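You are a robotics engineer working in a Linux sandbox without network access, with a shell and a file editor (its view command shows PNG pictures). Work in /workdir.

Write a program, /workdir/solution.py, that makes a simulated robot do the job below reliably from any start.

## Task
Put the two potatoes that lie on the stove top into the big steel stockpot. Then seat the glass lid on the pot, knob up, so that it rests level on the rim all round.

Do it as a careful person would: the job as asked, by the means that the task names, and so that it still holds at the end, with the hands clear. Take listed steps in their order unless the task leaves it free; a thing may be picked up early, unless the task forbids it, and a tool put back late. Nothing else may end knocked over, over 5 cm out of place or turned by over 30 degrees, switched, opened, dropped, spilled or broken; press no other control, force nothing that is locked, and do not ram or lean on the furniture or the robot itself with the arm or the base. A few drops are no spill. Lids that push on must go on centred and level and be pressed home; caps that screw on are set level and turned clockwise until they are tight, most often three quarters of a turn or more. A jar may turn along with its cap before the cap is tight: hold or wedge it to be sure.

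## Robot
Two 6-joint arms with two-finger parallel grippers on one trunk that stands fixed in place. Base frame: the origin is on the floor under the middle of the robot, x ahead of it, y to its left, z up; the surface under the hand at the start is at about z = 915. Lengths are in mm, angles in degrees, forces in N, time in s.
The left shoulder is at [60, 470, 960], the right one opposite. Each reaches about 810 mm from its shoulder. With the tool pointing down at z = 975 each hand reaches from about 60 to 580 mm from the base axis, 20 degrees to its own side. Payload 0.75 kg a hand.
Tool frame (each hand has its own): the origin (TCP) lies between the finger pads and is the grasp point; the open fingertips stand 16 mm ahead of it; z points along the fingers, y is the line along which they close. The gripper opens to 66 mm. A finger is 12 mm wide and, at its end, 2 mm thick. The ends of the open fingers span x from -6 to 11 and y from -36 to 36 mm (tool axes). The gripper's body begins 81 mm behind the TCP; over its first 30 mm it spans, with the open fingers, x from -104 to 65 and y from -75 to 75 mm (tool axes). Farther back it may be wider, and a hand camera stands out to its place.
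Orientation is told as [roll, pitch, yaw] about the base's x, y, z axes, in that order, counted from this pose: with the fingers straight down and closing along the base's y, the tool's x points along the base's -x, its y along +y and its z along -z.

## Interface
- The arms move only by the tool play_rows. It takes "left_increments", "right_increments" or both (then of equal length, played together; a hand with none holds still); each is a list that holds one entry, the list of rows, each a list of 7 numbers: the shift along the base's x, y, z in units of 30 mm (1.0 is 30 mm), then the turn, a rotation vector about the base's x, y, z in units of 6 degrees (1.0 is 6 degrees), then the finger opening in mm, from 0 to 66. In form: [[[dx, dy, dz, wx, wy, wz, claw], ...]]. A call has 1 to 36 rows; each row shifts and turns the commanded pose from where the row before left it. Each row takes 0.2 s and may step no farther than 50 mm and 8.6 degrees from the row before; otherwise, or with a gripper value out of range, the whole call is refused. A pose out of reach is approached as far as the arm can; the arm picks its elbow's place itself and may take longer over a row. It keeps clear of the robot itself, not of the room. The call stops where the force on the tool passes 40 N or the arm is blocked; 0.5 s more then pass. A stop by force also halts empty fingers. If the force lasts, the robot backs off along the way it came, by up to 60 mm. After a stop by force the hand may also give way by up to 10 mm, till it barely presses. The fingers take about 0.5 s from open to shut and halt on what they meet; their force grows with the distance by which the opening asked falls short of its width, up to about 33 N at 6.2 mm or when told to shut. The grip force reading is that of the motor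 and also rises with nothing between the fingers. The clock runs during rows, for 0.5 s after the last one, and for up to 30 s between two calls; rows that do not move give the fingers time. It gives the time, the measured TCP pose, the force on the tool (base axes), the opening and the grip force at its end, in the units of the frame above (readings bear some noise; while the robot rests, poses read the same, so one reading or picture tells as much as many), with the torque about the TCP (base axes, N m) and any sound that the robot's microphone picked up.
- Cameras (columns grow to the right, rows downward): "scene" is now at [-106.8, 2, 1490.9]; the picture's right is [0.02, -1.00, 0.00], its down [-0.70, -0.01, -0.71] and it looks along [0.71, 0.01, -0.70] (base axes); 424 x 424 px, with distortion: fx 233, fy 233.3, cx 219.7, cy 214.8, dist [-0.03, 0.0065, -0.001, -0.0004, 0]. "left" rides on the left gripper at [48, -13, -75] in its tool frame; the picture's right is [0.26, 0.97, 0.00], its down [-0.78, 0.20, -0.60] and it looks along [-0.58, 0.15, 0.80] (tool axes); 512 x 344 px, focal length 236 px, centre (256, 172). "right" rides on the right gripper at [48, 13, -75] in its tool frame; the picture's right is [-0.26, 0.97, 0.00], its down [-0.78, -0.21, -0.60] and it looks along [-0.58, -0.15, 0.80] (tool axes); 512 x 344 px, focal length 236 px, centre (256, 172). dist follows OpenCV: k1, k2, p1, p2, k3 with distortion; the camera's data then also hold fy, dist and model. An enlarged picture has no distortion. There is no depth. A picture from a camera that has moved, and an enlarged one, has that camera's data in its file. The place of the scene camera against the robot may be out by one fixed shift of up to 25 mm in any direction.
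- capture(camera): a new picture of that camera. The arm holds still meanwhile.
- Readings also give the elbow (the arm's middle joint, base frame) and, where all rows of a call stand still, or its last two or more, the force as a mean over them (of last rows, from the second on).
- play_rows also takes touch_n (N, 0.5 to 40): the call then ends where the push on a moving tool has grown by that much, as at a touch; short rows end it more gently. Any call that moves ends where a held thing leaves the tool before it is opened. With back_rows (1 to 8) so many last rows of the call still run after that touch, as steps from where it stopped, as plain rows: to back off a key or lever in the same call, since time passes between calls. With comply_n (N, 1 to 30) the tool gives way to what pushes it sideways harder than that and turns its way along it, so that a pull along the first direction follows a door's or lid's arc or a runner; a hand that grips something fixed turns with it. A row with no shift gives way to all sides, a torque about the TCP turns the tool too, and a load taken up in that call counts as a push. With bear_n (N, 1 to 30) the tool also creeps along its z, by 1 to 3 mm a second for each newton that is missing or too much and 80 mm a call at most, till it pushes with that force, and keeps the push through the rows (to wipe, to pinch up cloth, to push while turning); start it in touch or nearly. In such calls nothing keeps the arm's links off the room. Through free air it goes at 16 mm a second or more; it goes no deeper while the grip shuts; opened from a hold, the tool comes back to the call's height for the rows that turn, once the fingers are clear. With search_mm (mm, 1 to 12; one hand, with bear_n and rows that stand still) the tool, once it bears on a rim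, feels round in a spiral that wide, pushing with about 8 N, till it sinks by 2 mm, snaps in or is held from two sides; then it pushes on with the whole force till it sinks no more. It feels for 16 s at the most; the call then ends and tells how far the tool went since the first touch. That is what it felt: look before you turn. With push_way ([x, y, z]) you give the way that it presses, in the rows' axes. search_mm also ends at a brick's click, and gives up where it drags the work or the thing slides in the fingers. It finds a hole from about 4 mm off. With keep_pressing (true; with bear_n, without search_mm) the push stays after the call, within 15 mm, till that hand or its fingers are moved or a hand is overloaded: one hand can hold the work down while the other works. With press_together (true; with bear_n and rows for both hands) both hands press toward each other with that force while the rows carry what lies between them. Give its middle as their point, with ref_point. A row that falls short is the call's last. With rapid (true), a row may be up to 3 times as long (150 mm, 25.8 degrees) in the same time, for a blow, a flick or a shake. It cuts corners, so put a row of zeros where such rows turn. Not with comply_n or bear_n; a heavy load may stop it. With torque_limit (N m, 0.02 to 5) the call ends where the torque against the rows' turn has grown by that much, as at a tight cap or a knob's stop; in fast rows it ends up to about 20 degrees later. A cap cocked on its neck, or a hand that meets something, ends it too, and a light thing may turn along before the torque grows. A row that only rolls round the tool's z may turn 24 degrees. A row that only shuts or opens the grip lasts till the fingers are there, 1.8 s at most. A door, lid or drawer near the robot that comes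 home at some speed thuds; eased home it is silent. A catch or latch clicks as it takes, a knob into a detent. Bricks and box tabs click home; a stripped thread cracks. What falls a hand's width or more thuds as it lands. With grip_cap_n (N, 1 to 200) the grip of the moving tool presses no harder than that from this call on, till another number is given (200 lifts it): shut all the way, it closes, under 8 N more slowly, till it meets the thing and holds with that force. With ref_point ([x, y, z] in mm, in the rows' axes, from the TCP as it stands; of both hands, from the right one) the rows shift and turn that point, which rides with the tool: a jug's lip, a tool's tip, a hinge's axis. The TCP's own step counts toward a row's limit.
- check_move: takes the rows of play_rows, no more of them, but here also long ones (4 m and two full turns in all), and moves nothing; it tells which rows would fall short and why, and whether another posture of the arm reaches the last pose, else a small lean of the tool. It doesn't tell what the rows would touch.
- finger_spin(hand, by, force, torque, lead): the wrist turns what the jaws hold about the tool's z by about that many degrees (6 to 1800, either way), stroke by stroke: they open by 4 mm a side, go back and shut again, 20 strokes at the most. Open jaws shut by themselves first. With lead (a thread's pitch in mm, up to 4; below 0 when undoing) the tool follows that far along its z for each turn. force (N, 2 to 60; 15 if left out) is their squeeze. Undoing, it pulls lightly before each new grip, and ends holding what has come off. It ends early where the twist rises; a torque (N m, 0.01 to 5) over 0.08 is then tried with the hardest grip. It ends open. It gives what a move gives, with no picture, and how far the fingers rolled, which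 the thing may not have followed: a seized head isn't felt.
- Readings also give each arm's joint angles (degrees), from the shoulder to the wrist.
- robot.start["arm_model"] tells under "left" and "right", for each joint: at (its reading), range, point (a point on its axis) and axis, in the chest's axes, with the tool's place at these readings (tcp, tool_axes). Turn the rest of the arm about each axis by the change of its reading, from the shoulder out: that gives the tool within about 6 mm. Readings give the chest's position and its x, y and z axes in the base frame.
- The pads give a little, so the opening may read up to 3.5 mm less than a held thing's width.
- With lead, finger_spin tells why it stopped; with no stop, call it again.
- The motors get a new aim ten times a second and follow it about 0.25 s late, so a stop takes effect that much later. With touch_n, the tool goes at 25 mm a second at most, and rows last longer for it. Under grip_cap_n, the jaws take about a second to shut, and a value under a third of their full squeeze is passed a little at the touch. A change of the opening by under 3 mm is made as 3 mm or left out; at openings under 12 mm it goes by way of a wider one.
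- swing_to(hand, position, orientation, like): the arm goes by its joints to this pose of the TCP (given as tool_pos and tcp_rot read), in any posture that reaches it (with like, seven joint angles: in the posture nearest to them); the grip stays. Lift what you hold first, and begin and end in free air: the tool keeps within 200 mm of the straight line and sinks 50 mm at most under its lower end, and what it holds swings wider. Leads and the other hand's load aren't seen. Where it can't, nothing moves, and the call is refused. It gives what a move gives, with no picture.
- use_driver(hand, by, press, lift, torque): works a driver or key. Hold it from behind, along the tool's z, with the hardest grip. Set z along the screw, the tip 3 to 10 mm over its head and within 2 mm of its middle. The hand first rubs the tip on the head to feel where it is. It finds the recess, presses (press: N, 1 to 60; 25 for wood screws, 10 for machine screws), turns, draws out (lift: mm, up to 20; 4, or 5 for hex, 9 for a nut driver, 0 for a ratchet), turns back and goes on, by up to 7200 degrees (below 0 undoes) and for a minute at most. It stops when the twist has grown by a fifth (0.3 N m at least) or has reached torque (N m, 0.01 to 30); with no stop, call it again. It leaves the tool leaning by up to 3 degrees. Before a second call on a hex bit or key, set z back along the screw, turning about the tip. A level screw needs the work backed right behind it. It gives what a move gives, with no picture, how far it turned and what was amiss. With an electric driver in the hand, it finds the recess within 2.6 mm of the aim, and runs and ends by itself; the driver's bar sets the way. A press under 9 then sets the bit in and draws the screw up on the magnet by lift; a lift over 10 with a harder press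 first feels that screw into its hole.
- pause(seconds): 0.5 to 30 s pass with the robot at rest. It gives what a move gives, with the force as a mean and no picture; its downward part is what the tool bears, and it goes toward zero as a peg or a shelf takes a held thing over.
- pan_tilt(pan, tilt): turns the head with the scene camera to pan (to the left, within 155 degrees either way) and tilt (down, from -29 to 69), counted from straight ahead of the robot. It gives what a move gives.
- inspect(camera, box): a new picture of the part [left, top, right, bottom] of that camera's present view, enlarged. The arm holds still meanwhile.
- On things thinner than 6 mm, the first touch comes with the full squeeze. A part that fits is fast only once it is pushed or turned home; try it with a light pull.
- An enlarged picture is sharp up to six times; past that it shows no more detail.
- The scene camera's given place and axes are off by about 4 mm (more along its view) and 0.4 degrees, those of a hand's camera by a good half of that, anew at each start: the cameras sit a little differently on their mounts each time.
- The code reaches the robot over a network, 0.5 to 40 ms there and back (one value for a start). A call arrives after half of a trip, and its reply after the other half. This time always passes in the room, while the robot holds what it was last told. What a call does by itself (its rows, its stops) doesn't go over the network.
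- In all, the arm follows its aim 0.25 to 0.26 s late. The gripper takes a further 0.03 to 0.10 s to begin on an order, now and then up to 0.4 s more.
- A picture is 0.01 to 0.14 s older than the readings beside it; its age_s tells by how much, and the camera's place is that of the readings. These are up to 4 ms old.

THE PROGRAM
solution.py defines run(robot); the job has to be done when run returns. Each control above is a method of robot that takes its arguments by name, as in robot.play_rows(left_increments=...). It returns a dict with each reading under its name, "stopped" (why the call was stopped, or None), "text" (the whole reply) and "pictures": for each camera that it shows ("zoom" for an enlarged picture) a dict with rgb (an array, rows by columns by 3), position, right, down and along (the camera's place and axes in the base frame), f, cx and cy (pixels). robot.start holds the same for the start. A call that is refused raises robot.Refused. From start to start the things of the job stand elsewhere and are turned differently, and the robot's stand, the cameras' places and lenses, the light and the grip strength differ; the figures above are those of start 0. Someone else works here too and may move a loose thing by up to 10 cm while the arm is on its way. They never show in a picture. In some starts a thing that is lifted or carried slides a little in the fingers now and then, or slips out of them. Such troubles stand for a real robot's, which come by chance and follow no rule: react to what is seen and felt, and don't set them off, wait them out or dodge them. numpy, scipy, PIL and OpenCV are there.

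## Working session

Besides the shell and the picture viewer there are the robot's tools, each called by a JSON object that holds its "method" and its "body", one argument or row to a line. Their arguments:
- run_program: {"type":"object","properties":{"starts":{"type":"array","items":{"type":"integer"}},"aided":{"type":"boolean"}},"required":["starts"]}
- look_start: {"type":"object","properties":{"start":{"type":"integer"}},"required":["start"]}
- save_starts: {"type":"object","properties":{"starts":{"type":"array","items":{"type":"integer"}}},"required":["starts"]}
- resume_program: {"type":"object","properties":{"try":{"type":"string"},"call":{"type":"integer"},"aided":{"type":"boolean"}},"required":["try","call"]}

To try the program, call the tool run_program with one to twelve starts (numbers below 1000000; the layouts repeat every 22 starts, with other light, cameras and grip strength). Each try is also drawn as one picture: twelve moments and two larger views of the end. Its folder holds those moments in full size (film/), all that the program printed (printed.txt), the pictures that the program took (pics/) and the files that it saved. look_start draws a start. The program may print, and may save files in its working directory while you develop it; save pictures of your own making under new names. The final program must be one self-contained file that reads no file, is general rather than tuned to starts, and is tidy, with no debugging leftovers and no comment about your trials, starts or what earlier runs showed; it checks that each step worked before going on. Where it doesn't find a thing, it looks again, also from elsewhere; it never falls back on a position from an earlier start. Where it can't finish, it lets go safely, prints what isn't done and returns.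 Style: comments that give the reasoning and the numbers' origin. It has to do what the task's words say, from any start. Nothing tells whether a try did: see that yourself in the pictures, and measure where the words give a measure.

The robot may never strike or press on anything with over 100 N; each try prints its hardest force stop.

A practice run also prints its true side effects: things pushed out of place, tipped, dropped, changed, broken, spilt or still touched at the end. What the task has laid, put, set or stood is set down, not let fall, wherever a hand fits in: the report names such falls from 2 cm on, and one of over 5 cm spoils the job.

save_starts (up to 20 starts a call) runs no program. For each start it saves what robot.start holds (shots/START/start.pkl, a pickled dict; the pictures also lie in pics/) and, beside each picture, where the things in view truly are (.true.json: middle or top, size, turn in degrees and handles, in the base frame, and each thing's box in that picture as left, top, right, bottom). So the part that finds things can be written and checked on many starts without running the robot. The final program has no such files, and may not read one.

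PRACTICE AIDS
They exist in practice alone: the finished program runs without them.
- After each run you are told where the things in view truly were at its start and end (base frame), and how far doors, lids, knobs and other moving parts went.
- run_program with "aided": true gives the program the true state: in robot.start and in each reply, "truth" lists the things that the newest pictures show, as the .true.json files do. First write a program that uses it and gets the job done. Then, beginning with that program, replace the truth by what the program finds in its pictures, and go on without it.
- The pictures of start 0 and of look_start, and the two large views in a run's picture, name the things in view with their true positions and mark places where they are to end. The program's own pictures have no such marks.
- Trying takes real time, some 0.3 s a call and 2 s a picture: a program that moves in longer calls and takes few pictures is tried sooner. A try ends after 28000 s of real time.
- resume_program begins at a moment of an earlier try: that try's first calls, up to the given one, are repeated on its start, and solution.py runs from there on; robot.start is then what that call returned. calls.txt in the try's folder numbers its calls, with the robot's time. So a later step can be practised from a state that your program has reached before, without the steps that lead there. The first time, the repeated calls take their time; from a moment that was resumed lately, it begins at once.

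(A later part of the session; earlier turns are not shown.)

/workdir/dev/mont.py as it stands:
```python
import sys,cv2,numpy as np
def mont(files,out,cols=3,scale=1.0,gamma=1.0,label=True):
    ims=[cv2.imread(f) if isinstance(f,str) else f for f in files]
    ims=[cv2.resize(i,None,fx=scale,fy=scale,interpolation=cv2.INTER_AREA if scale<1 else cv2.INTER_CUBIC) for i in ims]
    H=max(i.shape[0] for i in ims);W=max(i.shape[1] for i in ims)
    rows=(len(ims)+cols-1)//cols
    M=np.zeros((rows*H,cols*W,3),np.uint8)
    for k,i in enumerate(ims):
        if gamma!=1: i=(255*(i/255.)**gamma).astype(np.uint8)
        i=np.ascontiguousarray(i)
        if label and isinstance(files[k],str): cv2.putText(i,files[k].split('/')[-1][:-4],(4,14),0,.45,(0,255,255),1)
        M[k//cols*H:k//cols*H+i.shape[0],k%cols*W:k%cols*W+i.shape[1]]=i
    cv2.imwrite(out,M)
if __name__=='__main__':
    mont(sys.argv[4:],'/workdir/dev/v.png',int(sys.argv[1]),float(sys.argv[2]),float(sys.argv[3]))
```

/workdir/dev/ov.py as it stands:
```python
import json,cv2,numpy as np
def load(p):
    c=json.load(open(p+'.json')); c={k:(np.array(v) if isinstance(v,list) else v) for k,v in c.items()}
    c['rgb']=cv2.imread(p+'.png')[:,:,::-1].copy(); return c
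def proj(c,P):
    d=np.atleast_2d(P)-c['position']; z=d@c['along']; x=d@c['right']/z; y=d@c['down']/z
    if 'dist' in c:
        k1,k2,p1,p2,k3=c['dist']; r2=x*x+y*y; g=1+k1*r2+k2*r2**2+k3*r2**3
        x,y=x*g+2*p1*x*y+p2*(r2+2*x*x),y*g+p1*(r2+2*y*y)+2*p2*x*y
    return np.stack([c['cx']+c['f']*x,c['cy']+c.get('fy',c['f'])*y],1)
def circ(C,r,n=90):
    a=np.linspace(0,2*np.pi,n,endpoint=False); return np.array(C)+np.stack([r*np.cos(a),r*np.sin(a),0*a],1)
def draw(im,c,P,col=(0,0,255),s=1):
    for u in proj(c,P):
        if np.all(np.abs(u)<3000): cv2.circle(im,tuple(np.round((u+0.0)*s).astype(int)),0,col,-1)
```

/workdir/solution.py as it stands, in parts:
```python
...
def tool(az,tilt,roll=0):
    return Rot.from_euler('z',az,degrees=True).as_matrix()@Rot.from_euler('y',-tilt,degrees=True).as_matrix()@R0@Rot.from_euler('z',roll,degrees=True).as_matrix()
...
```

```bash
cd /workdir; cat > dev/t.py <<'E'
import sys,pickle; sys.path.insert(0,'dev')
from ov import *; from mont import mont
log=pickle.load(open('runs/007_start0/log.pkl','rb')); out=[]
for k,((p,R),c) in enumerate(log[:2]):
    c=dict(c); c['position']=c['position']+[7,0,7]
    ax=1 if k==0 else 0; s=2.4
    a,z=np.meshgrid(np.arange(-130,130,1/s),np.arange(-250,40,1/s))
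    P=p+a.reshape(-1,1)*R[:,ax]+z.reshape(-1,1)*R[:,2]
    u=proj(c,P).reshape(*a.shape,2).astype(np.float32)
    im=cv2.remap(c['rgb'][:,:,::-1].copy(),u[...,0],u[...,1],cv2.INTER_CUBIC); im=(255*(im/255.)**.6).astype(np.uint8)
    for g in range(-120,121,20):
        x=int((g+130)*s); im[::4,x]=(0,0,255); cv2.putText(im,str(g),(x-10,12),0,.35,(0,255,255))
    for g in range(-240,40,20):
        y=int((g+250)*s); im[y,::4]=(0,0,255); cv2.putText(im,str(g),(0,y),0,.35,(0,255,255))
    out.append(im)
mont(out,'dev/v.png',2)
E
python3 dev/t.py
```

```text
(no output)
```

View /workdir/dev/v.png

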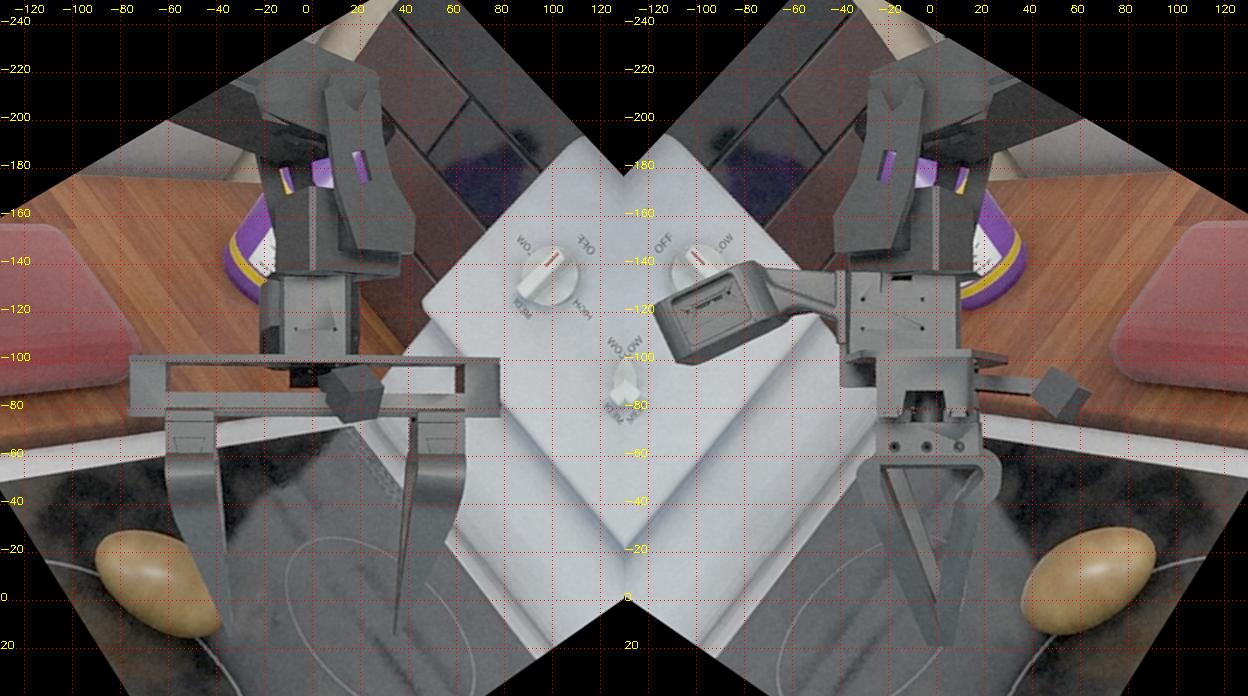

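```bash
mkdir -p /workdir/src; cd /workdir
cat > src/a_geometry.py <<'E'
"""Put two potatoes into the stockpot and seat the glass lid on it.

The head camera finds the things and later judges the lid against the pot, since
both then lie in one picture and the camera's own error cancels. The hand cameras
guide each grasp, since they see the thing against the fingers and the arm's
error cancels. Lengths are in mm, angles in degrees, places in the base frame.
"""
from dataclasses import dataclass

import cv2
import numpy as np
from scipy import ndimage
from scipy.optimize import least_squares
from scipy.spatial.transform import Rotation

# ---------------------------------------------------------------- the things
TOP = 915.0                 # stove top
POT_R, POT_INNER_R = 105.0, 101.0
RIM = TOP + 125.0
POT_FLOOR = TOP + 4.0
HANDLE_R, HANDLE_Z, HANDLE_HALF = 145.0, TOP + 113.0, 42.0
LID_R = 109.0               # flat underneath: nothing centres it but the hand
KNOB_UP = 43.0              # middle of the knob's disc over the lid's underside
KNOB_R = 21.0
POTATO = np.array([42.0, 28.3, 25.5])       # half length, width and height
POTATO_Z = TOP + 24.0
CEILING = 1375.0            # underside of the microwave over the stove

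# ----------------------------------------------------------------- the robot
UP = np.array([0.0, 0.0, 1.0])
SHOULDER = {"left": np.array([60.0, 470.0, 960.0]), "right": np.array([60.0, -470.0, 960.0])}
UPPER_ARM, FOREARM, HAND = 306.0, 300.0, 200.0      # from the arm model
REACH = 598.0               # of the wrist: 8 mm short of straight, to leave room for corrections
TOOL_DOWN = np.diag([-1.0, 1.0, -1.0])
OPEN, SHUT = 66.0, 0.0


def unit(v):
    return v / np.linalg.norm(v, axis=-1, keepdims=True)


def heading(degrees):
    a = np.radians(degrees)
    return np.stack([np.cos(a), np.sin(a), np.zeros_like(a)], axis=-1)


def turn(rotvec):
    return Rotation.from_rotvec(rotvec, degrees=True).as_matrix()


def flat_distance(a, b):
    return float(np.hypot(a[0] - b[0], a[1] - b[1]))


# A pose is [x, y, z, out, side, roll]: the TCP, then the tool's lean from straight
# down (outward and sideways) and its roll, all counted from the upright plane through
# shoulder and TCP. Blending such poses never winds the wrist the long way round.
def azimuth(hand, point):
    d = np.asarray(point)[..., :2] - SHOULDER[hand][:2]
    return np.degrees(np.arctan2(d[..., 1], d[..., 0]))


def tool_axes(hand, pose):
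    """The tool's axes as columns, for one pose or many."""
    pose = np.asarray(pose, float)
    lean = np.stack([pose[..., 4], -pose[..., 3], 0 * pose[..., 3]], axis=-1)
    return (turn(azimuth(hand, pose)[..., None] * UP) @ turn(lean)
            @ turn(pose[..., 5:6] * UP) @ TOOL_DOWN)


def pose_of(hand, point, axes):
    own = turn(-azimuth(hand, point) * UP) @ axes @ TOOL_DOWN
    pivot = np.cross(UP, own[:, 2])
    sine = np.linalg.norm(pivot)
    lean = pivot * np.degrees(np.arctan2(sine, own[2, 2])) / max(sine, 1e-9)
    rest = turn(-lean) @ own
    return np.r_[point, -lean[1], lean[0], np.degrees(np.arctan2(rest[1, 0], rest[0, 0]))]


def shifted(hand, pose, shift):
    """The pose moved without turning the tool."""
    return pose_of(hand, pose[:3] + shift, tool_axes(hand, pose))


def posture(hand, poses):
    """Elbow-up posture: wrist place, forearm direction, the wrist's distance from
    the shoulder, its bend, and the angle of the last joint."""
    poses = np.asarray(poses, float)
    axes = tool_axes(hand, poses)
    wrist = poses[..., :3] - HAND * axes[..., 2]
    span = np.linalg.norm(wrist - SHOULDER[hand], axis=-1)
    cosine = (FOREARM ** 2 + span ** 2 - UPPER_ARM ** 2) / (2 * FOREARM * span)
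    slope = np.arcsin((wrist[..., 2] - SHOULDER[hand][2]) / span) - np.arccos(np.clip(cosine, -1, 1))
    out = heading(azimuth(hand, wrist))
    forearm = np.cos(slope)[..., None] * out + np.sin(slope)[..., None] * UP
    hinge = np.cross(forearm, axes[..., 2])
    bend = np.degrees(np.arctan2(np.linalg.norm(hinge, axis=-1), np.sum(forearm * axes[..., 2], -1)))
    bend = bend * np.where(np.sum(hinge * np.cross(UP, out), -1) < 0, -1, 1)
    spin = np.degrees(np.arctan2(np.sum(hinge * axes[..., 0], -1), np.sum(hinge * axes[..., 1], -1)))
    return wrist, forearm, span, bend, spin


def strain(hand, poses):
    """0 for poses that the arm takes at ease, else how far (mm or degrees) they are
    beyond that. A nearly straight wrist is avoided, as the forearm would spin there."""
    _, _, span, bend, spin = posture(hand, poses)
    return np.maximum.reduce([span - REACH, 8 - bend, bend - 120, np.abs(spin) - 155, 0 * span])


def hull_points(hand):
    """Points on the open gripper's outside in tool axes, taken from its outline in
    pictures and from the spans given for it."""
    points = []

    def slab(xs, ys, zs):
        points.extend((x, y, z) for x in xs for y in ys for z in zs)

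    for z, low, high, y in ((16, -6, 11, 36), (0, -11, 15, 42), (-20, -19, 21, 51),
                            (-33, -24, 25, 57), (-47, -29, 29, 62), (-62, -25, 25, 62)):
        slab((low, high), (-y, y), (z,))                            # fingers
    slab((-22, 22), (-75, -38, 0, 38, 75), (-79, -91, -102))        # rail
    side = 1 if hand == "right" else -1
    slab((55,), (4 * side, 29 * side), (-73, -97))                  # hand camera
    slab((65,), (4 * side, 29 * side), (-85,))
    for x, z in ((-103, -96), (-114, -120), (-65, -112), (-76, -141)):
        slab((x,), (-22, 22), (z,))                                 # bracket opposite
    for z, r in ((-120, 30), (-145, 42), (-175, 36), (-200, 36), (-230, 30)):
        points.extend(r * heading(np.arange(0.0, 360, 45)) + z * UP)    # wrist
    return np.array(points, float)


HULL = {hand: hull_points(hand) for hand in SHOULDER}


def placed(hand, poses, points):
    """Points given in tool axes, for each of the poses, in the base frame."""
    poses = np.asarray(poses, float)
    return poses[..., None, :3] + points @ np.swapaxes(tool_axes(hand, poses), -1, -2)
E
cat > src/c_plan.py <<'E'


# ------------------------------------------------------------------ planning
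@dataclass
class Pot:
    centre: np.ndarray      # of the rim
    yaw: float              # of the line through both handles


@dataclass
class Potato:
    centre: np.ndarray
    yaw: float              # of the long axis

    def axes(self):
        return turn(self.yaw * UP)

    def skin(self):
        """Points on its surface, from its centre."""
        ways = np.array([w for w in np.ndindex(3, 3, 3) if w != (1, 1, 1)]) - 1.0
        return (unit(ways) * POTATO) @ self.axes().T


def box_gap(*beyond):
    """Distance from a box, given by how far a point lies beyond each pair of its faces."""
    beyond = np.array(beyond)
    return np.linalg.norm(np.maximum(beyond, 0), axis=0) + np.minimum(beyond.max(axis=0), 0)


def pot_gap(points, pot, hollow):
    d = (points - pot.centre) @ turn(pot.yaw * UP)
    r = np.hypot(d[..., 0], d[..., 1])
    if hollow:              # all round the opening counts as solid, the handles with it
        return box_gap(POT_INNER_R - r, d[..., 2])
    handles = box_gap(np.abs(d[..., 0]) - HANDLE_R, np.abs(d[..., 1]) - HANDLE_HALF,
                      np.abs(points[..., 2] - HANDLE_Z) - 8)
    return np.minimum(box_gap(r - POT_R, d[..., 2]), handles)


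def potato_gap(points, potato):
    d = (points - potato.centre) @ potato.axes()
    size = np.linalg.norm(d / POTATO, axis=-1) + 1e-9
    return np.linalg.norm(d, axis=-1) * (1 - 1 / size)


def arm_points(hand, poses):
    """The gripper's hull and the underside of the forearm (30 mm thick from its axis)."""
    wrist, forearm, *_ = posture(hand, poses)
    along = np.arange(40.0, 201, 40)[:, None]
    under = wrist[..., None, :] - along * forearm[..., None, :] - 30 * UP
    return np.concatenate([placed(hand, poses, HULL[hand]), under], axis=-2)


def crowding(gap, wanted):
    """Cost of a gap: nothing from the wanted one on, rising ever faster below it."""
    return np.maximum(wanted - gap, 0) ** 2 / wanted


CARRY_Z = RIM + 70.0        # TCP height at which a held potato clears the rim by over 25 mm


def plan_pick(hand, potato, pot, others):
    """The grasp across the potato's width with most room round it: (pose over it, grasp
    pose), or None. The tool leans as far as reach and the neighbours ask."""
    grasps, overs, effort = [], [], []
    for flip in (0, 180):
        for pitch in range(-50, 51, 5):
            for bank in range(-20, 21, 5):
                axes = (turn((potato.yaw + flip) * UP) @ turn([bank, 0, 0])
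                        @ turn([0, pitch, 0]) @ TOOL_DOWN)
                # The pads reach about 12 mm past the potato's middle, unless that
                # would bring a fingertip within 8 mm of the stove.
                point = potato.centre - 4 * axes[:, 2]
                lowest = point[2] + (HULL[hand][:12] @ axes[2]).min()
                point = point + max(0.0, TOP + 8 - lowest) * UP
                grasp = pose_of(hand, point, axes)
                for slant in (1.0, 0.5):
                    way = UP + slant * (axes[:, 2] / axes[2, 2] - UP)
                    grasps.append(grasp)
                    overs.append(pose_of(hand, point + way * (CARRY_Z - point[2]), axes))
                    effort.append(0.004 * pitch ** 2 + 0.03 * bank ** 2
                                  + 0.0003 * grasp[5] ** 2 + (slant < 1))
    grasps, overs = np.array(grasps), np.array(overs)
    paths = grasps[:, None] + np.linspace(0, 1, 8)[:, None] * (overs - grasps)[:, None]
    flat = paths.reshape(-1, 6)
    points = arm_points(hand, flat)
    gap = pot_gap(points, pot, hollow=False).min(axis=-1)
    for other in others:    # a potato only rolls when brushed, so it may come closer
        gap = np.minimum(gap, potato_gap(points, other).min(axis=-1) + 12)
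    gap = gap.reshape(len(paths), -1).min(axis=1)
    beyond = strain(hand, flat).reshape(len(paths), -1).max(axis=1)
    beyond[np.abs(overs[:, 5] - grasps[:, 5]) > 90] = 99
    best = np.argmin(np.array(effort) + 1.5 * crowding(gap, 35) + 30 * beyond)
    if beyond[best] > 3 or gap[best] < 3:
        return None
    return overs[best], grasps[best]


def plan_drop(hand, load, pot, inside, first):
    """The way into the pot: (pose over the rim, pose that lays the potato down), or None.
    load: the held potato's skin in tool axes. inside: potatoes that lie there already.
    The first potato goes to one side, to leave room for the second."""
    steps = np.linspace(0, 1, 9)[:, None]
    out = heading(azimuth(hand, pot.centre))
    across = np.cross(UP, out)

    def build(v):
        low = np.column_stack([pot.centre + v[:, :1] * out + v[:, 1:2] * across, v[:, 2:5]])
        sole = (load @ np.swapaxes(tool_axes(hand, low), -1, -2))[..., 2].min(axis=-1)
        low[:, 2] = POT_FLOOR - sole + np.abs(v[:, 5])
        high = low.copy()
        high[:, :2] += (v[:, 6:7] * out + v[:, 7:8] * across)[:, :2]
        high[:, 2] = RIM + 25 - sole
        high[:, 3] += v[:, 8]
        return high, low

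    def judge(v):
        high, low = build(v)
        flat = (low[:, None] + steps * (high - low)[:, None]).reshape(-1, 6)
        body, held = arm_points(hand, flat), placed(hand, flat, load)
        gap = np.minimum(pot_gap(body, pot, True).min(axis=-1), pot_gap(held, pot, True).min(axis=-1) + 8)
        gap = gap.reshape(len(v), -1).min(axis=1)
        beyond = strain(hand, flat).reshape(len(v), -1).max(axis=1)
        end = placed(hand, low, np.vstack([load, HULL[hand][:20]]))
        # How far the potato's middle sinks once it is let go: kept well under 2 cm.
        fall = end[:, :len(load), 2].mean(axis=1) - POT_FLOOR - POTATO[2]
        cost = (2 * crowding(gap, 22) + 30 * beyond + 0.15 * fall + 2 * np.maximum(fall - 12, 0)
                + 0.001 * v[:, 2] ** 2 + 0.002 * v[:, 3] ** 2 + 0.0003 * v[:, 4] ** 2
                + 0.0005 * (v[:, 6] ** 2 + v[:, 7] ** 2) + 0.002 * v[:, 8] ** 2
                + crowding(end[:, len(load):, 2].min(axis=1) - POT_FLOOR, 6))
        for potato in inside:
            cost += 0.3 * crowding(potato_gap(end, potato).min(axis=1), 10)
            cost += crowding(np.linalg.norm(end[:, :len(load), :2].mean(axis=1) - potato.centre[:2], axis=1), 65)
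        if first:
            cost += 0.5 * crowding(np.hypot(v[:, 0], v[:, 1]), 60)
        return cost, gap, beyond

    # Cross-entropy search: draw many ways, then draw again round the best of them.
    rng = np.random.default_rng(0)
    results = []
    for side in (-35.0, 0.0, 35.0):
        mean = np.array([15, side, 20, side / 3, 0, 4, 0, 0, 0])
        spread = np.array([30, 20, 15, 10, 40, 4, 25, 15, 8.0])
        for _ in range(18):
            draws = mean + spread * rng.standard_normal((120, 9))
            draws[0] = mean
            elite = draws[np.argsort(judge(draws)[0])[:16]]
            mean, spread = elite.mean(axis=0), 0.4 * spread + 0.65 * elite.std(axis=0)
        results.append(elite[0])
    results = np.array(results)
    cost, gap, beyond = judge(results)
    best = np.argmin(cost)
    if beyond[best] > 3 or gap[best] < 0:
        return None
    high, low = build(results)
    return high[best], low[best]
E
cat > dev/tplan.py <<'E'
import json,time,sys
exec(open('src/a_geometry.py').read()); exec(open('src/c_plan.py').read())
np.set_printoptions(precision=0,suppress=True,linewidth=200)
h='right'
def gaps(a,b,pot,hollow):
    P=a+np.linspace(0,1,20)[:,None]*(b-a); return pot_gap(arm_points(h,P),pot,hollow).min(), posture(h,P)[2].max()
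for i in range(22):
    T=json.load(open(f'shots/{i}/pics/000_scene.true.json'))['things']
    p=[t for t in T if t['name']=='stockpot'][0]; pot=Pot(np.array([*p['centre'][:2],RIM]),p['yaw'])
    ps=[Potato(np.array([*t['centre'][:2],POTATO_Z]),t['yaw']) for t in T if t['name']=='potato']
    ins=[]; t0=time.time()
    for k,q in enumerate(ps):
        pl=plan_pick(h,q,pot,ps[k+1:])
        if pl is None: print(i,'NO PICK'); continue
        o,g=pl; A=tool_axes(h,g); load=(q.centre+q.skin()-g[:3])@A
        d=plan_drop(h,load,pot,ins,k==0)
        if d is None: print(i,'NO DROP'); continue
        hi,lo=d; sk=placed(h,lo,load); c=sk.mean(0); ax=tool_axes(h,lo)@A.T@heading(q.yaw)
        sep=flat_distance(c,ins[0].centre) if ins else 0; pg=potato_gap(sk,ins[0]).min() if ins else 0
        ins.append(Potato(np.array([c[0],c[1],POT_FLOOR+25]),np.degrees(np.arctan2(ax[1],ax[0]))))
        print(i,'pick',g[2:],'gap %.0f span %.0f'%gaps(o,g,pot,False),'| drop',lo-np.r_[pot.centre[:2],0,0,0,0],hi-lo,'gap %.0f span %.0f'%gaps(hi,lo,pot,True),'fall %.0f sep %.0f pg %.0f'%(c[2]-POT_FLOOR-25.5,sep,pg),'%.1fs'%(time.time()-t0))
E
python3 dev/tplan.py
```

```text
0 pick [943.   4.   3.  37.] gap 92 span 581 | drop [ 33.  35. 952.  31.  -1.   1.] [ -5.  -2. 146.   3.   0.   0.] gap 21 span 586 fall 4 sep 0 pg 0 0.7s
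0 pick [943.  15.  -2.  -8.] gap 32 span 458 | drop [ 26. -33. 958.  11. -27.  10.] [  1.  13. 135.  10.   0.   0.] gap 13 span 594 fall 10 sep 71 pg 4 1.3s
1 pick [945.  14.  15.  61.] gap 56 span 594 | drop [ 26.  42. 960.  48.   8. -13.] [ 11. -16. 138.  15.   0.   0.] gap 10 span 598 fall 11 sep 0 pg 0 0.6s
1 pick [943.  14.  -4. -16.] gap 37 span 492 | drop [ 46. -14. 959.  42. -15.  33.] [ -4.   6. 135.  21.   0.   0.] gap 3 span 598 fall 12 sep 61 pg 1 1.1s
2 pick [943.   7.   3. -24.] gap 38 span 589 | drop [ 38.  31. 951.  31.  -3.   6.] [ -6.  -3. 146.   4.   0.   0.] gap 21 span 572 fall 3 sep 0 pg 0 0.6s
2 pick [943.  -0.   0. -22.] gap 81 span 476 | drop [-27.  43. 953.  11.  30.  86.] [ 15.  -6. 146.  11.   0.   0.] gap 20 span 595 fall 5 sep 68 pg 6 1.2s
3 pick [943.  -0.   0.  52.] gap 98 span 523 | drop [ 32.  37. 959.  47.   7. -10.] [  2.   2. 141.  17.   0.   0.] gap 13 span 598 fall 12 sep 0 pg 0 0.6s
3 pick [943.  -0.   0.  15.] gap 92 span 491 | drop [ 50. -12. 959.  42. -15.  35.] [-13.  -5. 138.  14.   0.   0.] gap 6 span 598 fall 12 sep 54 pg -5 1.1s
4 pick [943.  -0.   0.  49.] gap 94 span 597 | drop [ 33.  38. 954.  32.   1.   4.] [ -6.  -2. 146.  -0.   0.   0.] gap 21 span 505 fall 6 sep 0 pg 0 0.6s
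4 pick [943.   7.  13.  63.] gap 40 span 431 | drop [  27.  -36.  949.   -2.  -26. -100.] [ -2.  15. 144.  -0.   0.   0.] gap 20 span 572 fall 1 sep 78 pg 6 1.2s
5 pick [943.   4.  14.  73.] gap 32 span 551 | drop [ 36.  28. 947.  29.  -0.   8.] [ -5.   1. 146.   1.   0.   0.] gap 21 span 584 fall -1 sep 0 pg 0 0.6s
5 pick [943.  -0.   0. -87.] gap 101 span 458 | drop [-29.  42. 953.   6.  31.  93.] [ 14.  -2. 146.  13.   0.   0.] gap 20 span 597 fall 5 sep 69 pg 6 1.1s
6 pick [943.  21.  13.  31.] gap 85 span 592 | drop [ 45.  25. 958.  45.  -5.  14.] [ -6.  -9. 136.  11.   0.   0.] gap 16 span 597 fall 10 sep 0 pg 0 0.6s
6 pick [943.   3.  -4. -55.] gap 33 span 572 | drop [  2.  50. 959.  41.  18. -35.] [ 24. -13. 137.  18.   0.   0.] gap 10 span 598 fall 12 sep 52 pg -8 1.2s
7 pick [943.   4.   2.  26.] gap 59 span 595 | drop [ 43.  24. 952.  32.  -8.   2.] [ -5.  -1. 146.   9.   0.   0.] gap 21 span 594 fall 4 sep 0 pg 0 0.6s
7 pick [943.  -0.   0. -44.] gap 66 span 530 | drop [-10.  53. 955.  22.  27.  65.] [  8. -13. 144.  13.   0.   0.] gap 18 span 598 fall 7 sep 63 pg 2 1.1s
8 pick [944.  11.   1. -23.] gap 28 span 584 | drop [ 45.  17. 950.  31. -10.   0.] [ -8.   1. 146.  12.   0.   0.] gap 21 span 597 fall 1 sep 0 pg 0 0.6s
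8 pick [943.  -0.   0. -31.] gap 125 span 499 | drop [  2.  55. 955.  29.  27.  61.] [  7.  -9. 145.  16.   0.   0.] gap 17 span 590 fall 8 sep 61 pg 1 1.2s
9 pick [943.  -0.   0. -82.] gap 102 span 557 | drop [ 35.  36. 954.  33.   1.   0.] [ -4.  -2. 146.   2.   0.   0.] gap 22 span 582 fall 6 sep 0 pg 0 0.6s
9 pick [943.  -0.   0. -21.] gap 63 span 479 | drop [ 25. -29. 958.  13. -26.   4.] [  6.   9. 135.   8.   0.   0.] gap 16 span 596 fall 10 sep 68 pg 1 1.1s
10 pick [943.  19.   7.  19.] gap 68 span 579 | drop [ 35.  32. 948.  33.   2.  16.] [ -7.  -1. 145.  15.   0.   0.] gap 20 span 597 fall 1 sep 0 pg 0 0.6s
10 pick [943.  -0.   0.  61.] gap 41 span 590 | drop [ 39. -16. 960.  30. -20.  20.] [ -3.   6. 137.  12.   0.   0.] gap 14 span 598 fall 12 sep 50 pg -10 1.2s
11 pick [943.   8.  -6. -37.] gap 42 span 577 | drop [ 43.  22. 950.  30.  -9.  -1.] [ -8.  -7. 146.  11.   0.   0.] gap 21 span 594 fall 2 sep 0 pg 0 0.6s
11 pick [942.  19. -30. -58.] gap 28 span 475 | drop [-14.  41. 959.  25.  20. -32.] [  5.  -3. 137.  15.   0.   0.] gap 14 span 588 fall 11 sep 62 pg 2 1.2s
12 pick [943.   5.  19.  75.] gap 35 span 573 | drop [ 27.  40. 950.  37.   7.  -6.] [-10.  -3. 144.  16.   0.   0.] gap 19 span 591 fall 2 sep 0 pg 0 0.6s
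12 pick [943.  -0.   0.  70.] gap 70 span 522 | drop [ 44. -13. 960.  34. -20.  34.] [ -4.  13. 136.  13.   0.   0.] gap 15 span 595 fall 12 sep 58 pg -4 1.2s
13 pick [952.  17.  15. -23.] gap 12 span 582 | drop [ 26.  39. 957.  31.   9. -13.] [-18.  -6. 146.  10.   0.   0.] gap 21 span 596 fall 1 sep 0 pg 0 0.6s
13 pick [943.   5.  -1. -15.] gap 62 span 581 | drop [ 38. -18. 960.  24. -21.  25.] [-10.  -1. 134.  12.   0.   0.] gap 16 span 596 fall 12 sep 60 pg -1 1.2s
14 pick [948.  22.   2. -22.] gap 33 span 574 | drop [ 41.  20. 951.  30.  -6.  12.] [ -6.  -6. 146.  11.   0.   0.] gap 21 span 593 fall -2 sep 0 pg 0 0.7s
14 pick [943.   1.  10.  84.] gap 39 span 560 | drop [ -5.  53. 956.  24.  27.  69.] [  7. -12. 141.  16.   0.   0.] gap 16 span 595 fall 8 sep 61 pg -2 1.2s
15 pick [945.  20.  -4. -26.] gap 38 span 586 | drop [ 32.  32. 949.  29.  -1.  11.] [ -5.  -5. 146.   4.   0.   0.] gap 20 span 596 fall -1 sep 0 pg 0 0.6s
15 pick [943.  -0.   0.  30.] gap 38 span 542 | drop [-34.  31. 959.  15.  26. -25.] [ 17.   6. 135.  15.   0.   0.] gap 13 span 591 fall 11 sep 69 pg 3 1.2s
16 pick [943.  14.  14.  44.] gap 41 span 592 | drop [ 29.  39. 951.  39.   5. -12.] [ -9.  -2. 143.  15.   0.   0.] gap 18 span 592 fall 3 sep 0 pg 0 0.6s
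16 pick [943.  11. -10. -43.] gap 38 span 514 | drop [ 46. -12. 960.  34. -20.  31.] [ -8.   0. 135.  12.   0.   0.] gap 14 span 595 fall 12 sep 55 pg -5 1.2s
17 pick [943.  -0.   0.  32.] gap 53 span 550 | drop [ 28.  41. 954.  33.   1.  -0.] [ -5.  -2. 146.   2.   0.   0.] gap 22 span 582 fall 6 sep 0 pg 0 0.6s
17 pick [943.  -0.   0.  39.] gap 52 span 477 | drop [ 27. -21. 960.  10. -23.   0.] [ -6.   3. 133.  10.   0.   0.] gap 17 span 589 fall 12 sep 65 pg -2 1.1s
18 pick [943.  14.  -6. -22.] gap 77 span 579 | drop [ 31.  34. 947.  29.   0.   9.] [ -5.  -4. 146.   3.   0.   0.] gap 21 span 584 fall -1 sep 0 pg 0 0.6s
18 pick [943.  -0.   0.  63.] gap 66 span 508 | drop [ 31. -32. 959.  14. -29.  10.] [  3.  12. 135.   9.   0.   0.] gap 14 span 592 fall 11 sep 68 pg -1 1.2s
19 pick [943.  -0.   0. -14.] gap 72 span 572 | drop [ 36.  36. 954.  32.  -1.   1.] [ -6.  -1. 146.   3.   0.   0.] gap 21 span 578 fall 6 sep 0 pg 0 0.6s
19 pick [943.  -0.   0. -88.] gap 66 span 470 | drop [-32.  36. 956.   5.  27.  85.] [  7. -13. 142.  13.   0.   0.] gap 18 span 596 fall 8 sep 70 pg 4 1.1s
20 pick [943.   3.  -4. -46.] gap 103 span 596 | drop [ 28.  39. 951.  30.   1.  -0.] [ -7.   1. 146.   1.   0.   0.] gap 20 span 538 fall 3 sep 0 pg 0 0.6s
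20 pick [943.  -0.   0. -21.] gap 45 span 468 | drop [ 38. -31. 953.   3. -30. -93.] [ -4.   6. 146.   2.   0.   0.] gap 21 span 584 fall 5 sep 73 pg 8 1.2s
21 pick [945.  26.  37.  48.] gap 25 span 592 | drop [ 32.  35. 951.  29.  -1.  -9.] [ -3.  -3. 146.   3.   0.   0.] gap 20 span 590 fall 0 sep 0 pg 0 0.5s
21 pick [943.  -3.  10. -75.] gap 36 span 587 | drop [ 20. -24. 960.   7. -21.  -4.] [ -3.   6. 135.  14.   0.   0.] gap 17 span 587 fall 12 sep 61 pg -3 1.1s
```

```bash
cd /workdir; cat > src/d_motion.py <<'E'


# -------------------------------------------------------------------- motion
class Arm:
    """One arm. Its joints are soft, so the pose it was told (aim) and the pose it
    reads (pose) are kept apart, and fine moves are closed on the readings."""

    def __init__(self, robot, hand):
        self.robot, self.hand = robot, hand
        self.reading = robot.start
        self.aim = self.pose
        self.claw = OPEN

    @property
    def pose(self):
        axes = Rotation.from_euler("xyz", self.reading[f"{self.hand}_tcp_rot"], degrees=True)
        return pose_of(self.hand, np.array(self.reading[f"{self.hand}_tool_pos"]),
                       axes.as_matrix() @ TOOL_DOWN)

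    @property
    def point(self):
        return self.pose[:3]

    @property
    def opening(self):
        return self.reading[f"{self.hand}_opening"]

    def play(self, poses):
        """Go through the poses, one a row. False if the robot stopped on the way."""
        poses = np.vstack([self.aim, poses])
        axes = tool_axes(self.hand, poses)
        turns = Rotation.from_matrix(axes[1:] @ np.swapaxes(axes[:-1], 1, 2)).as_rotvec(degrees=True)
        rows = np.column_stack([np.diff(poses[:, :3], axis=0) / 30, turns / 6,
                                np.full(len(turns), self.claw)]).tolist()
        for first in range(0, len(rows), 36):
            self.reading = self.robot.play_rows(**{f"{self.hand}_increments": [rows[first:first + 36]]})
            if self.reading["stopped"]:
                self.aim = self.pose
                return False
        self.aim = poses[-1]
        return True

    def move(self, pose, step=22.0):
        """Aim at the pose, setting off and arriving gently. step: mean mm a row."""
        change = pose - self.aim
        swing = abs(azimuth(self.hand, pose) - azimuth(self.hand, self.aim)) + np.linalg.norm(change[3:])
        count = int(np.ceil(max(np.linalg.norm(change[:3]) / step, swing / 4.0, 1)))
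        ease = (1 - np.cos(np.pi * np.arange(1, count + 1) / count)) / 2
        return self.play(self.aim + ease[:, None] * change)

    def reach(self, pose, within=2.0, step=22.0, tries=6):
        """Bring the TCP's reading to the pose, by aiming off by what is missing. The aim
        never leads by more than friction and a load need (30 mm, at under 2 N a mm)."""
        lead = self.aim[:3] - self.point if np.linalg.norm(pose[:3] - self.point) < 25 else np.zeros(3)
        for _ in range(tries):
            lead *= min(1.0, 30.0 / (np.linalg.norm(lead) + 1e-9))
            if not self.move(within_reach(self.hand, pose + np.r_[lead, 0, 0, 0]), step):
                return False
            miss = pose[:3] - self.point
            if np.linalg.norm(miss) <= within:
                return True
            lead = self.aim[:3] - pose[:3] + miss
        return False

    def grip(self, opening):
        self.claw = opening
        self.play([self.aim] * 2)


def within_reach(hand, pose):
    """The pose, drawn back toward the shoulder if the arm couldn't stretch that far."""
    wrist, _, span, _, _ = posture(hand, pose)
    excess = max(0.0, span - (UPPER_ARM + FOREARM - 1.5))
    return pose - np.r_[excess * unit(wrist - SHOULDER[hand]), 0, 0, 0]
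E
cat > dev/logtail.py <<'E'


# ===== dev logging =====
import pickle as _pk, time as _tm
class _Log:
    def __init__(s,r): s._r=r; s.start=r.start; s.Refused=r.Refused; s.items=[]; s.tag=''; s.last=r.start; s._pics(r.start,'start',{})
    def _pics(s,r,name,kw):
        for k,p in (r.get('pictures') or {}).items():
            q={a:b for a,b in p.items() if a!='rgb'}; q['png']=cv2.imencode('.png',p['rgb'][:,:,::-1])[1].tobytes()
            s.items.append(dict(kind='pic',tag=s.tag,cam=kw.get('camera',k),zoom=k=='zoom',pic=q,truth=r.get('truth'),read={a:b for a,b in s.last.items() if a not in('pictures','text','truth','arm_model')}))
    def __getattr__(s,name):
        f=getattr(s._r,name)
        def g(**kw):
            r=f(**kw)
            if 'left_tool_pos' in r:
                s.last=r; s.items.append(dict(kind=name,tag=s.tag,kw=kw,read={a:b for a,b in r.items() if a not in('pictures','text','truth')}))
                if r['stopped']: print('   [stopped]',r['time'],r['stopped'])
                if 'sound' in r['text']: print('   [sound]',r['time'],[l for l in r['text'].split('\n') if 'sound' in l])
            s._pics(r,name,kw); return r
        return g
_run=run
def run(robot):
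    np.set_printoptions(precision=1,suppress=True,linewidth=200)
    L=_Log(robot)
    try: _run(L)
    finally: _pk.dump(L.items,open('log.pkl','wb'))
E
cat > dev/aided.py <<'E'

def project(c,P):
    d=np.array(P)-c['position']; z=d@c['along']
    return np.array([c['cx']+c['f']*(d@c['right'])/z,c['cy']+c['f']*(d@c['down'])/z])
def run(robot):
    scene=robot.start['pictures']['scene']; L,R=Arm(robot,'left'),Arm(robot,'right'); T={}
    def upd(r):
        T['pot']=[Pot(np.array([*t['centre'][:2],RIM]),t['yaw']) for t in r['truth'] if t['name']=='stockpot'] or T.get('pot')
        T['lid']=[t for t in r['truth'] if t['name']=='stockpot lid'] or T.get('lid')
        T['ps']=[Potato(np.array(t['centre']),t['yaw']) for t in r['truth'] if t['name']=='potato']
    def zoom(tag,P,mm):
        robot.tag=tag; u=project(scene,P); w=mm*scene['f']/((np.array(P)-scene['position'])@scene['along'])
        r=robot.inspect(camera='scene',box=[int(u[0]-w),int(u[1]-w),int(u[0]+w),int(u[1]+w)]); upd(r)
    def cap(tag,h):
        robot.tag=tag; upd(robot.capture(camera=h))
    parkR=np.array([250,-430,1160,0,0,0.]); parkL=np.array([250,450,1160,0,0,0.])
    R.move(parkR)
    zoom('survey',[480,-20,940],500)
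    pot=T['pot'][0]; zoom('pot',pot.centre-[0,0,30],165); lid=T['lid'][0]; zoom('lid',np.array(lid['centre']),140)
    ins=[]
    for k in range(2):
        pot=T['pot'][0]
        ps=sorted([p for p in T['ps'] if flat_distance(p.centre,pot.centre)>100],key=lambda p:p.centre[0])
        if not ps: break
        q=ps[0]; pl=plan_pick('right',q,pot,ps[1:]); over,grasp=pl
        R.reach(over,4); cap('potato_far','right')
        q2=min(T['ps'],key=lambda p:flat_distance(p.centre,q.centre))
        if flat_distance(q2.centre,q.centre)>3:
            print('potato moved',q.centre,q2.centre); q=q2; over,grasp=plan_pick('right',q,pot,ps[1:]); R.reach(over,4); cap('potato_far','right')
        for f in(.4,.2):
            R.reach(grasp+f*(over-grasp),2,step=15); cap('potato_near','right')
        print('grasp',R.reach(grasp,2,step=8),R.pose-grasp); cap('potato_at','right')
        R.grip(SHUT); print('opening',R.opening); cap('potato_shut','right')
        A=tool_axes('right',R.pose); load=(q.centre+q.skin()-R.point)@A
        R.reach(over,5,step=15); cap('potato_held','right')
        pot=T['pot'][0]
        hi,lo=plan_drop('right',load,pot,ins,k==0)
        print('high',R.reach(hi,2,step=18),R.pose-hi); cap('pot_high','right'); zoom('pot_high',pot.centre,165)
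        for f in(.66,.33,0):
            ok=R.reach(lo+f*(hi-lo),2.5,step=10,tries=3); print('down',ok,R.pose-(lo+f*(hi-lo)),R.reading['right_ft_force'])
        zoom('pot_low',pot.centre,165); cap('pot_low','right')
        print('pot',T['pot'][0].centre-pot.centre,'held err',[p.centre-placed('right',R.pose,load).mean(0) for p in T['ps'] if flat_distance(p.centre,pot.centre)<100])
        R.grip(OPEN)
        for f in(.33,.66,1): R.reach(lo+f*(hi-lo),4,step=12,tries=2)
        cap('pot_after','right')
        look=np.r_[pot.centre-heading(azimuth('right',pot.centre))*150+[0,0,80],0,0,0]
        while strain('right',look)>0: look[3]+=2
        R.reach(look,5); cap('pot_look','right'); print('look',look)
        ins=[p for p in T['ps'] if flat_distance(p.centre,pot.centre)<100]; print('inside',[(p.centre-pot.centre,p.yaw) for p in ins])
        R.move(parkR); zoom('survey',[480,-20,940],500)
    pot=T['pot'][0]; zoom('pot',pot.centre-[0,0,30],165)
    def carry(arm):
        h=arm.hand; lid=T['lid'][0]; K=np.array(lid['handles'][0]); pot=T['pot'][0]
        goal=np.r_[pot.centre+[0,0,KNOB_UP+20],35,0,0]; g=np.r_[K,35,0,0]
        while strain(h,goal)>0 and goal[3]<58 and posture(h,g)[3]>10: goal[3]+=1; g[3]+=1
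        z=tool_axes(h,g)[:,2]; g=shifted(h,g,-3*z); print('lean',g[3],'bend',posture(h,g)[3])
        arm.reach(shifted(h,g,-z*110+[0,0,20]),4); cap('knob_far',h)
        for d in(70,35): arm.reach(shifted(h,g,-z*d),2,step=12); cap('knob_near',h)
        print('knob',arm.reach(g,1.5,step=8),arm.pose-g); cap('knob_at',h)
        arm.grip(SHUT); print('opening',arm.opening); cap('knob_shut',h)
        p=arm.pose; p[3:]=g[3:]
        if K[2]<1000:
            p[2]+=25; arm.reach(p,6,step=10)
            away=unit((K-pot.centre)*[1,1,0]); p[:3]+=away*max(0,275-flat_distance(K,pot.centre)); arm.reach(p,6,step=10)
        p[2]=goal[2]+10; arm.reach(p,6,step=15)
        out=heading(azimuth(h,goal)); short=0
        while strain(h,goal)>0: goal[:3]-=out; short+=1
        print('short',short)
        arm.reach(goal+[0,0,10,0,0,0],4,step=15); zoom('lid_hover',pot.centre,165); cap('lid_hover',h)
        for i in range(2):
            lid=T['lid'][0]; e=pot.centre-short*out-lid['centre']; e[2]=0; print('lid',lid['centre'],lid['tilt'],'tcp',arm.point)
            p=arm.pose; p[3:]=g[3:]; p[:3]+=e; p[2]=RIM+KNOB_UP+(14 if i==0 else 6); print(arm.reach(p,1.5,step=6),arm.pose-p); zoom('lid_hover',pot.centre,165)
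        for i in range(6):
            z0=arm.point[2]; arm.move(arm.aim-[0,0,5,0,0,0]); print('lower',arm.point,arm.reading[h+'_ft_force'],arm.pose[3])
        zoom('lid_down',pot.centre,165)
        arm.grip(OPEN); z=tool_axes(h,arm.pose)[:,2]; p=arm.pose; p[3:]=g[3:]; arm.reach(shifted(h,p,-z*70),6,step=10,tries=2)
        arm.move(parkL if h=='left' else parkR); zoom('lid_on',pot.centre,165); print('END lid',np.array(T['lid'][0]['centre'])-T['pot'][0].centre,T['lid'][0]['tilt'])
        return short
    if carry(L)>3: carry(R)
E
cat src/a_geometry.py src/c_plan.py src/d_motion.py dev/aided.py dev/logtail.py > solution.py; df -h . | tail -1
```

```text
/dev/vda        252G  1.5G   80G   2% /
```

{"method": "run_program", "body": {
  "starts": [3],
  "aided": true
}}

```text
start 3: the program ran to its end; ended at 203 s after 204 calls; force stops 4, the hardest at 40 N; side effects: none; picture: runs/008_start3/film.png
truly, at the start (base frame, mm): potato middle [412.0, -304.0, 936.0], turned -103.0 degrees; stockpot middle [594.0, -50.0, 978.0], turned 176.0 degrees; potato middle [305.0, -229.0, 939.0], turned -120.0 degrees; stockpot lid middle [524.0, 208.0, 940.0], turned -172.0 degrees; cooktop light button middle [537.0, -303.0, 1432.0], slid to -0.0 (shut 0.0, open 3.0); vent fan button middle [537.0, -365.0, 1432.0], slid to -0.0 (shut 0.0, open 3.0); microwave start button middle [537.0, -303.0, 1497.0], slid to -0.0 (shut 0.0, open 3.0); microwave stop button middle [537.0, -365.0, 1497.0], slid to -0.0 (shut 0.0, open 3.0); utensil unit top drawer middle [500.0, 529.0, 805.0], slid to 0.0 (shut 0.0, open 400.0)
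truly, at the end (base frame, mm): stockpot middle [594.0, -50.0, 978.0], turned 176.0 degrees; stockpot lid middle [591.0, -50.0, 1065.0], turned 171.0 degrees; oven mitt middle [480.0, -515.0, 943.0]; vent fan button middle [537.0, -365.0, 1432.0], slid to -0.0 (shut 0.0, open 3.0); cooktop light button middle [537.0, -303.0, 1432.0], slid to -0.0 (shut 0.0, open 3.0); microwave stop button middle [537.0, -365.0, 1497.0], slid to -0.0 (shut 0.0, open 3.0); microwave start button middle [537.0, -303.0, 1497.0], slid to -0.0 (shut 0.0, open 3.0); utensil unit top drawer middle [500.0, 529.0, 805.0], slid to 0.0 (shut 0.0, open 400.0)
truly, parts that move: cooktop light button slides from 0 (shut) to 3 (open) mm: -0 at the start, -0 to -0 on the way, -0 at the end; vent fan button slides from 0 (shut) to 3 (open) mm: -0 at the start, -0 to -0 on the way, -0 at the end; microwave start button slides from 0 (shut) to 3 (open) mm: -0 at the start, -0 to -0 on the way, -0 at the end; microwave stop button slides from 0 (shut) to 3 (open) mm: -0 at the start, -0 to -0 on the way, -0 at the end; utensil unit top drawer slides from 0 (shut) to 400 (open) mm: 0 at the start, 0 to 0 on the way, 0 at the end; oven door turns from 0 (shut) to 88 (open) degrees: -0 at the start, -0 to -0 on the way, -0 at the end; oven knob turns from 0 (shut) to 300 (open) degrees: 0 at the start, 0 to 0 on the way, 0 at the end; back left burner knob turns from 0 (shut) to 270 (open) degrees: 0 at the start, 0 to 0 on the way, 0 at the end
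 True [ 0.3 -0.7  0.7  0.4  1.   0.2]
opening 55.1
   [stopped] 81.9 stopped in row 2 (right hand): the force on the tool passed its limit at 40 N (the readings are from after the stop); the commanded pose is now the measured one
high False [  3.4   2.  -29.5  -3.3   0.9   1.2]
down False [-0.2 -0.5  2.9 -0.2  0.2 -0.1] [-11.1, -11.4, -3.7]
down True [-1.5 -0.2 -1.   0.1  0.4 -0.1] [-16.5, -13.7, -3.9]
down True [-0.3  0.7 -1.7  0.4 -0.  -0.3] [-27.6, -24.0, -6.4]
pot [0. 0. 0.] held err [array([ 1.3, -0.4, -2.1]), array([-16.7,  56.6,  -8.1])]
look [ 476.1 -142.7 1120.    14.     0.     0. ]
inside [(array([  68.,    0., -100.]), -95.0), (array([ 38.,  55., -94.]), -164.0)]
lean 50.00000000000001 bend 9.282924325099932
knob False [ 0.  -0.1 -2.1 -2.2 -0.2  0.5]
opening 39.1
short 60
lid [549.0, -14.0, 1077.0] 1 tcp [ 547.5   -4.8 1097.4]
   [stopped] 136.5 stopped in row 3 (left hand): the force on the tool passed its limit at 40 N (the readings are from after the stop); the commanded pose is now the measured one
False [ -1.5  -6.2 -11.9  -4.6  -0.1   0.5]
lid [550.0, -15.0, 1066.0] 0 tcp [ 548.    -5.1 1085.1]
False [ 3.2 -0.7 -5.5 -0.1 -0.   0.1]
lower [ 552.5    1.1 1083.3] [19.2, -17.6, 13.4] 50.500254868137745
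lower [ 552.3    1.6 1083.2] [20.0, -17.7, 14.4] 51.10027916081886
lower [ 552.4    1.6 1083. ] [18.9, -16.8, 16.6] 51.600275148089864
lower [ 552.2    2.  1082.9] [19.5, -17.3, 17.0] 52.100271676576625
lower [ 551.6    2.6 1082.9] [17.9, -15.5, 18.1] 52.70005984076732
lower [ 551.1    3.1 1082.8] [18.6, -16.1, 19.5] 53.09980924371063
END lid [-44.  39.  25.] 0
lean 48.99999999999999 bend 49.66139132631535
knob False [-2.7 -1.4  4.1 -1.  -1.1 -0.6]
opening 40.8
short 0
lid [595.0, -52.0, 1099.0] 1 tcp [ 592.2  -51.7 1115.5]
   [stopped] 187.8 stopped in row 1 (right hand): the force on the tool passed its limit at 40 N (the readings are from after the stop); the commanded pose is now the measured one
False [ 0.6  1.1 -6.9 -2.9 -1.1 -0.8]
lid [596.0, -47.0, 1065.0] 0 tcp [ 591.8  -48.6 1090.1]
True [ 0.2  0.7  0.8  0.5 -0.   0.5]
lower [ 589.8  -51.2 1089.7] [22.5, 19.0, 15.1] 50.002635398668914
lower [ 589.3  -51.8 1089.6] [20.9, 17.0, 15.9] 50.402535377372246
lower [ 589.1  -52.  1089.6] [21.1, 17.4, 17.7] 50.90250013738785
lower [ 588.8  -52.2 1089.5] [20.7, 17.8, 18.0] 51.502450423632766
lower [ 588.3  -52.7 1089.4] [20.0, 17.5, 20.2] 52.00167541115475
lower [ 587.9  -53.1 1089.3] [19.6, 15.9, 20.9] 52.50166704136467
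END lid [-3.  0. 25.] 0
```

```bash
cd /workdir; cat $(ls -d runs/*/ | tail -1)printed.txt | head -50
```

```text
grasp True [ 0.1 -0.6  0.   0.   0.7  0.1]
opening 51.7
high True [ 0.1  0.8  0.1 -0.8  0.5  0.3]
down False [ 2.1  0.3 -8.1 -1.6  0.4  0.3] [15.6, 12.0, 5.3]
down True [-0.1  0.1 -1.3 -0.9  0.4  0.4] [-27.2, -20.4, -8.8]
down True [-1.  -0.7  0.7  0.5  0.5  0.2] [-27.4, -20.5, -0.1]
pot [0. 0. 0.] held err [array([-0.1,  1.6, -5.1])]
   [stopped] 42.4 stopped in row 4 (right hand): the force on the tool passed its limit at 40 N (the readings are from after the stop); the commanded pose is now the measured one
look [ 476.1 -142.7 1120.    14.     0.     0. ]
inside [(array([ 40.,  52., -94.]), -162.0)]
grasp True [ 0.3 -0.7  0.7  0.4  1.   0.2]
opening 55.1
   [stopped] 81.9 stopped in row 2 (right hand): the force on the tool passed its limit at 40 N (the readings are from after the stop); the commanded pose is now the measured one
high False [  3.4   2.  -29.5  -3.3   0.9   1.2]
down False [-0.2 -0.5  2.9 -0.2  0.2 -0.1] [-11.1, -11.4, -3.7]
down True [-1.5 -0.2 -1.   0.1  0.4 -0.1] [-16.5, -13.7, -3.9]
down True [-0.3  0.7 -1.7  0.4 -0.  -0.3] [-27.6, -24.0, -6.4]
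pot [0. 0. 0.] held err [array([ 1.3, -0.4, -2.1]), array([-16.7,  56.6,  -8.1])]
look [ 476.1 -142.7 1120.    14.     0.     0. ]
inside [(array([  68.,    0., -100.]), -95.0), (array([ 38.,  55., -94.]), -164.0)]
lean 50.00000000000001 bend 9.282924325099932
knob False [ 0.  -0.1 -2.1 -2.2 -0.2  0.5]
opening 39.1
short 60
lid [549.0, -14.0, 1077.0] 1 tcp [ 547.5   -4.8 1097.4]
   [stopped] 136.5 stopped in row 3 (left hand): the force on the tool passed its limit at 40 N (the readings are from after the stop); the commanded pose is now the measured one
False [ -1.5  -6.2 -11.9  -4.6  -0.1   0.5]
lid [550.0, -15.0, 1066.0] 0 tcp [ 548.    -5.1 1085.1]
False [ 3.2 -0.7 -5.5 -0.1 -0.   0.1]
lower [ 552.5    1.1 1083.3] [19.2, -17.6, 13.4] 50.500254868137745
lower [ 552.3    1.6 1083.2] [20.0, -17.7, 14.4] 51.10027916081886
lower [ 552.4    1.6 1083. ] [18.9, -16.8, 16.6] 51.600275148089864
lower [ 552.2    2.  1082.9] [19.5, -17.3, 17.0] 52.100271676576625
lower [ 551.6    2.6 1082.9] [17.9, -15.5, 18.1] 52.70005984076732
lower [ 551.1    3.1 1082.8] [18.6, -16.1, 19.5] 53.09980924371063
END lid [-44.  39.  25.] 0
lean 48.99999999999999 bend 49.66139132631535
knob False [-2.7 -1.4  4.1 -1.  -1.1 -0.6]
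opening 40.8
short 0
lid [595.0, -52.0, 1099.0] 1 tcp [ 592.2  -51.7 1115.5]
   [stopped] 187.8 stopped in row 1 (right hand): the force on the tool passed its limit at 40 N (the readings are from after the stop); the commanded pose is now the measured one
False [ 0.6  1.1 -6.9 -2.9 -1.1 -0.8]
lid [596.0, -47.0, 1065.0] 0 tcp [ 591.8  -48.6 1090.1]
True [ 0.2  0.7  0.8  0.5 -0.   0.5]
lower [ 589.8  -51.2 1089.7] [22.5, 19.0, 15.1] 50.002635398668914
lower [ 589.3  -51.8 1089.6] [20.9, 17.0, 15.9] 50.402535377372246
lower [ 589.1  -52.  1089.6] [21.1, 17.4, 17.7] 50.90250013738785
lower [ 588.8  -52.2 1089.5] [20.7, 17.8, 18.0] 51.502450423632766
lower [ 588.3  -52.7 1089.4] [20.0, 17.5, 20.2] 52.00167541115475
```

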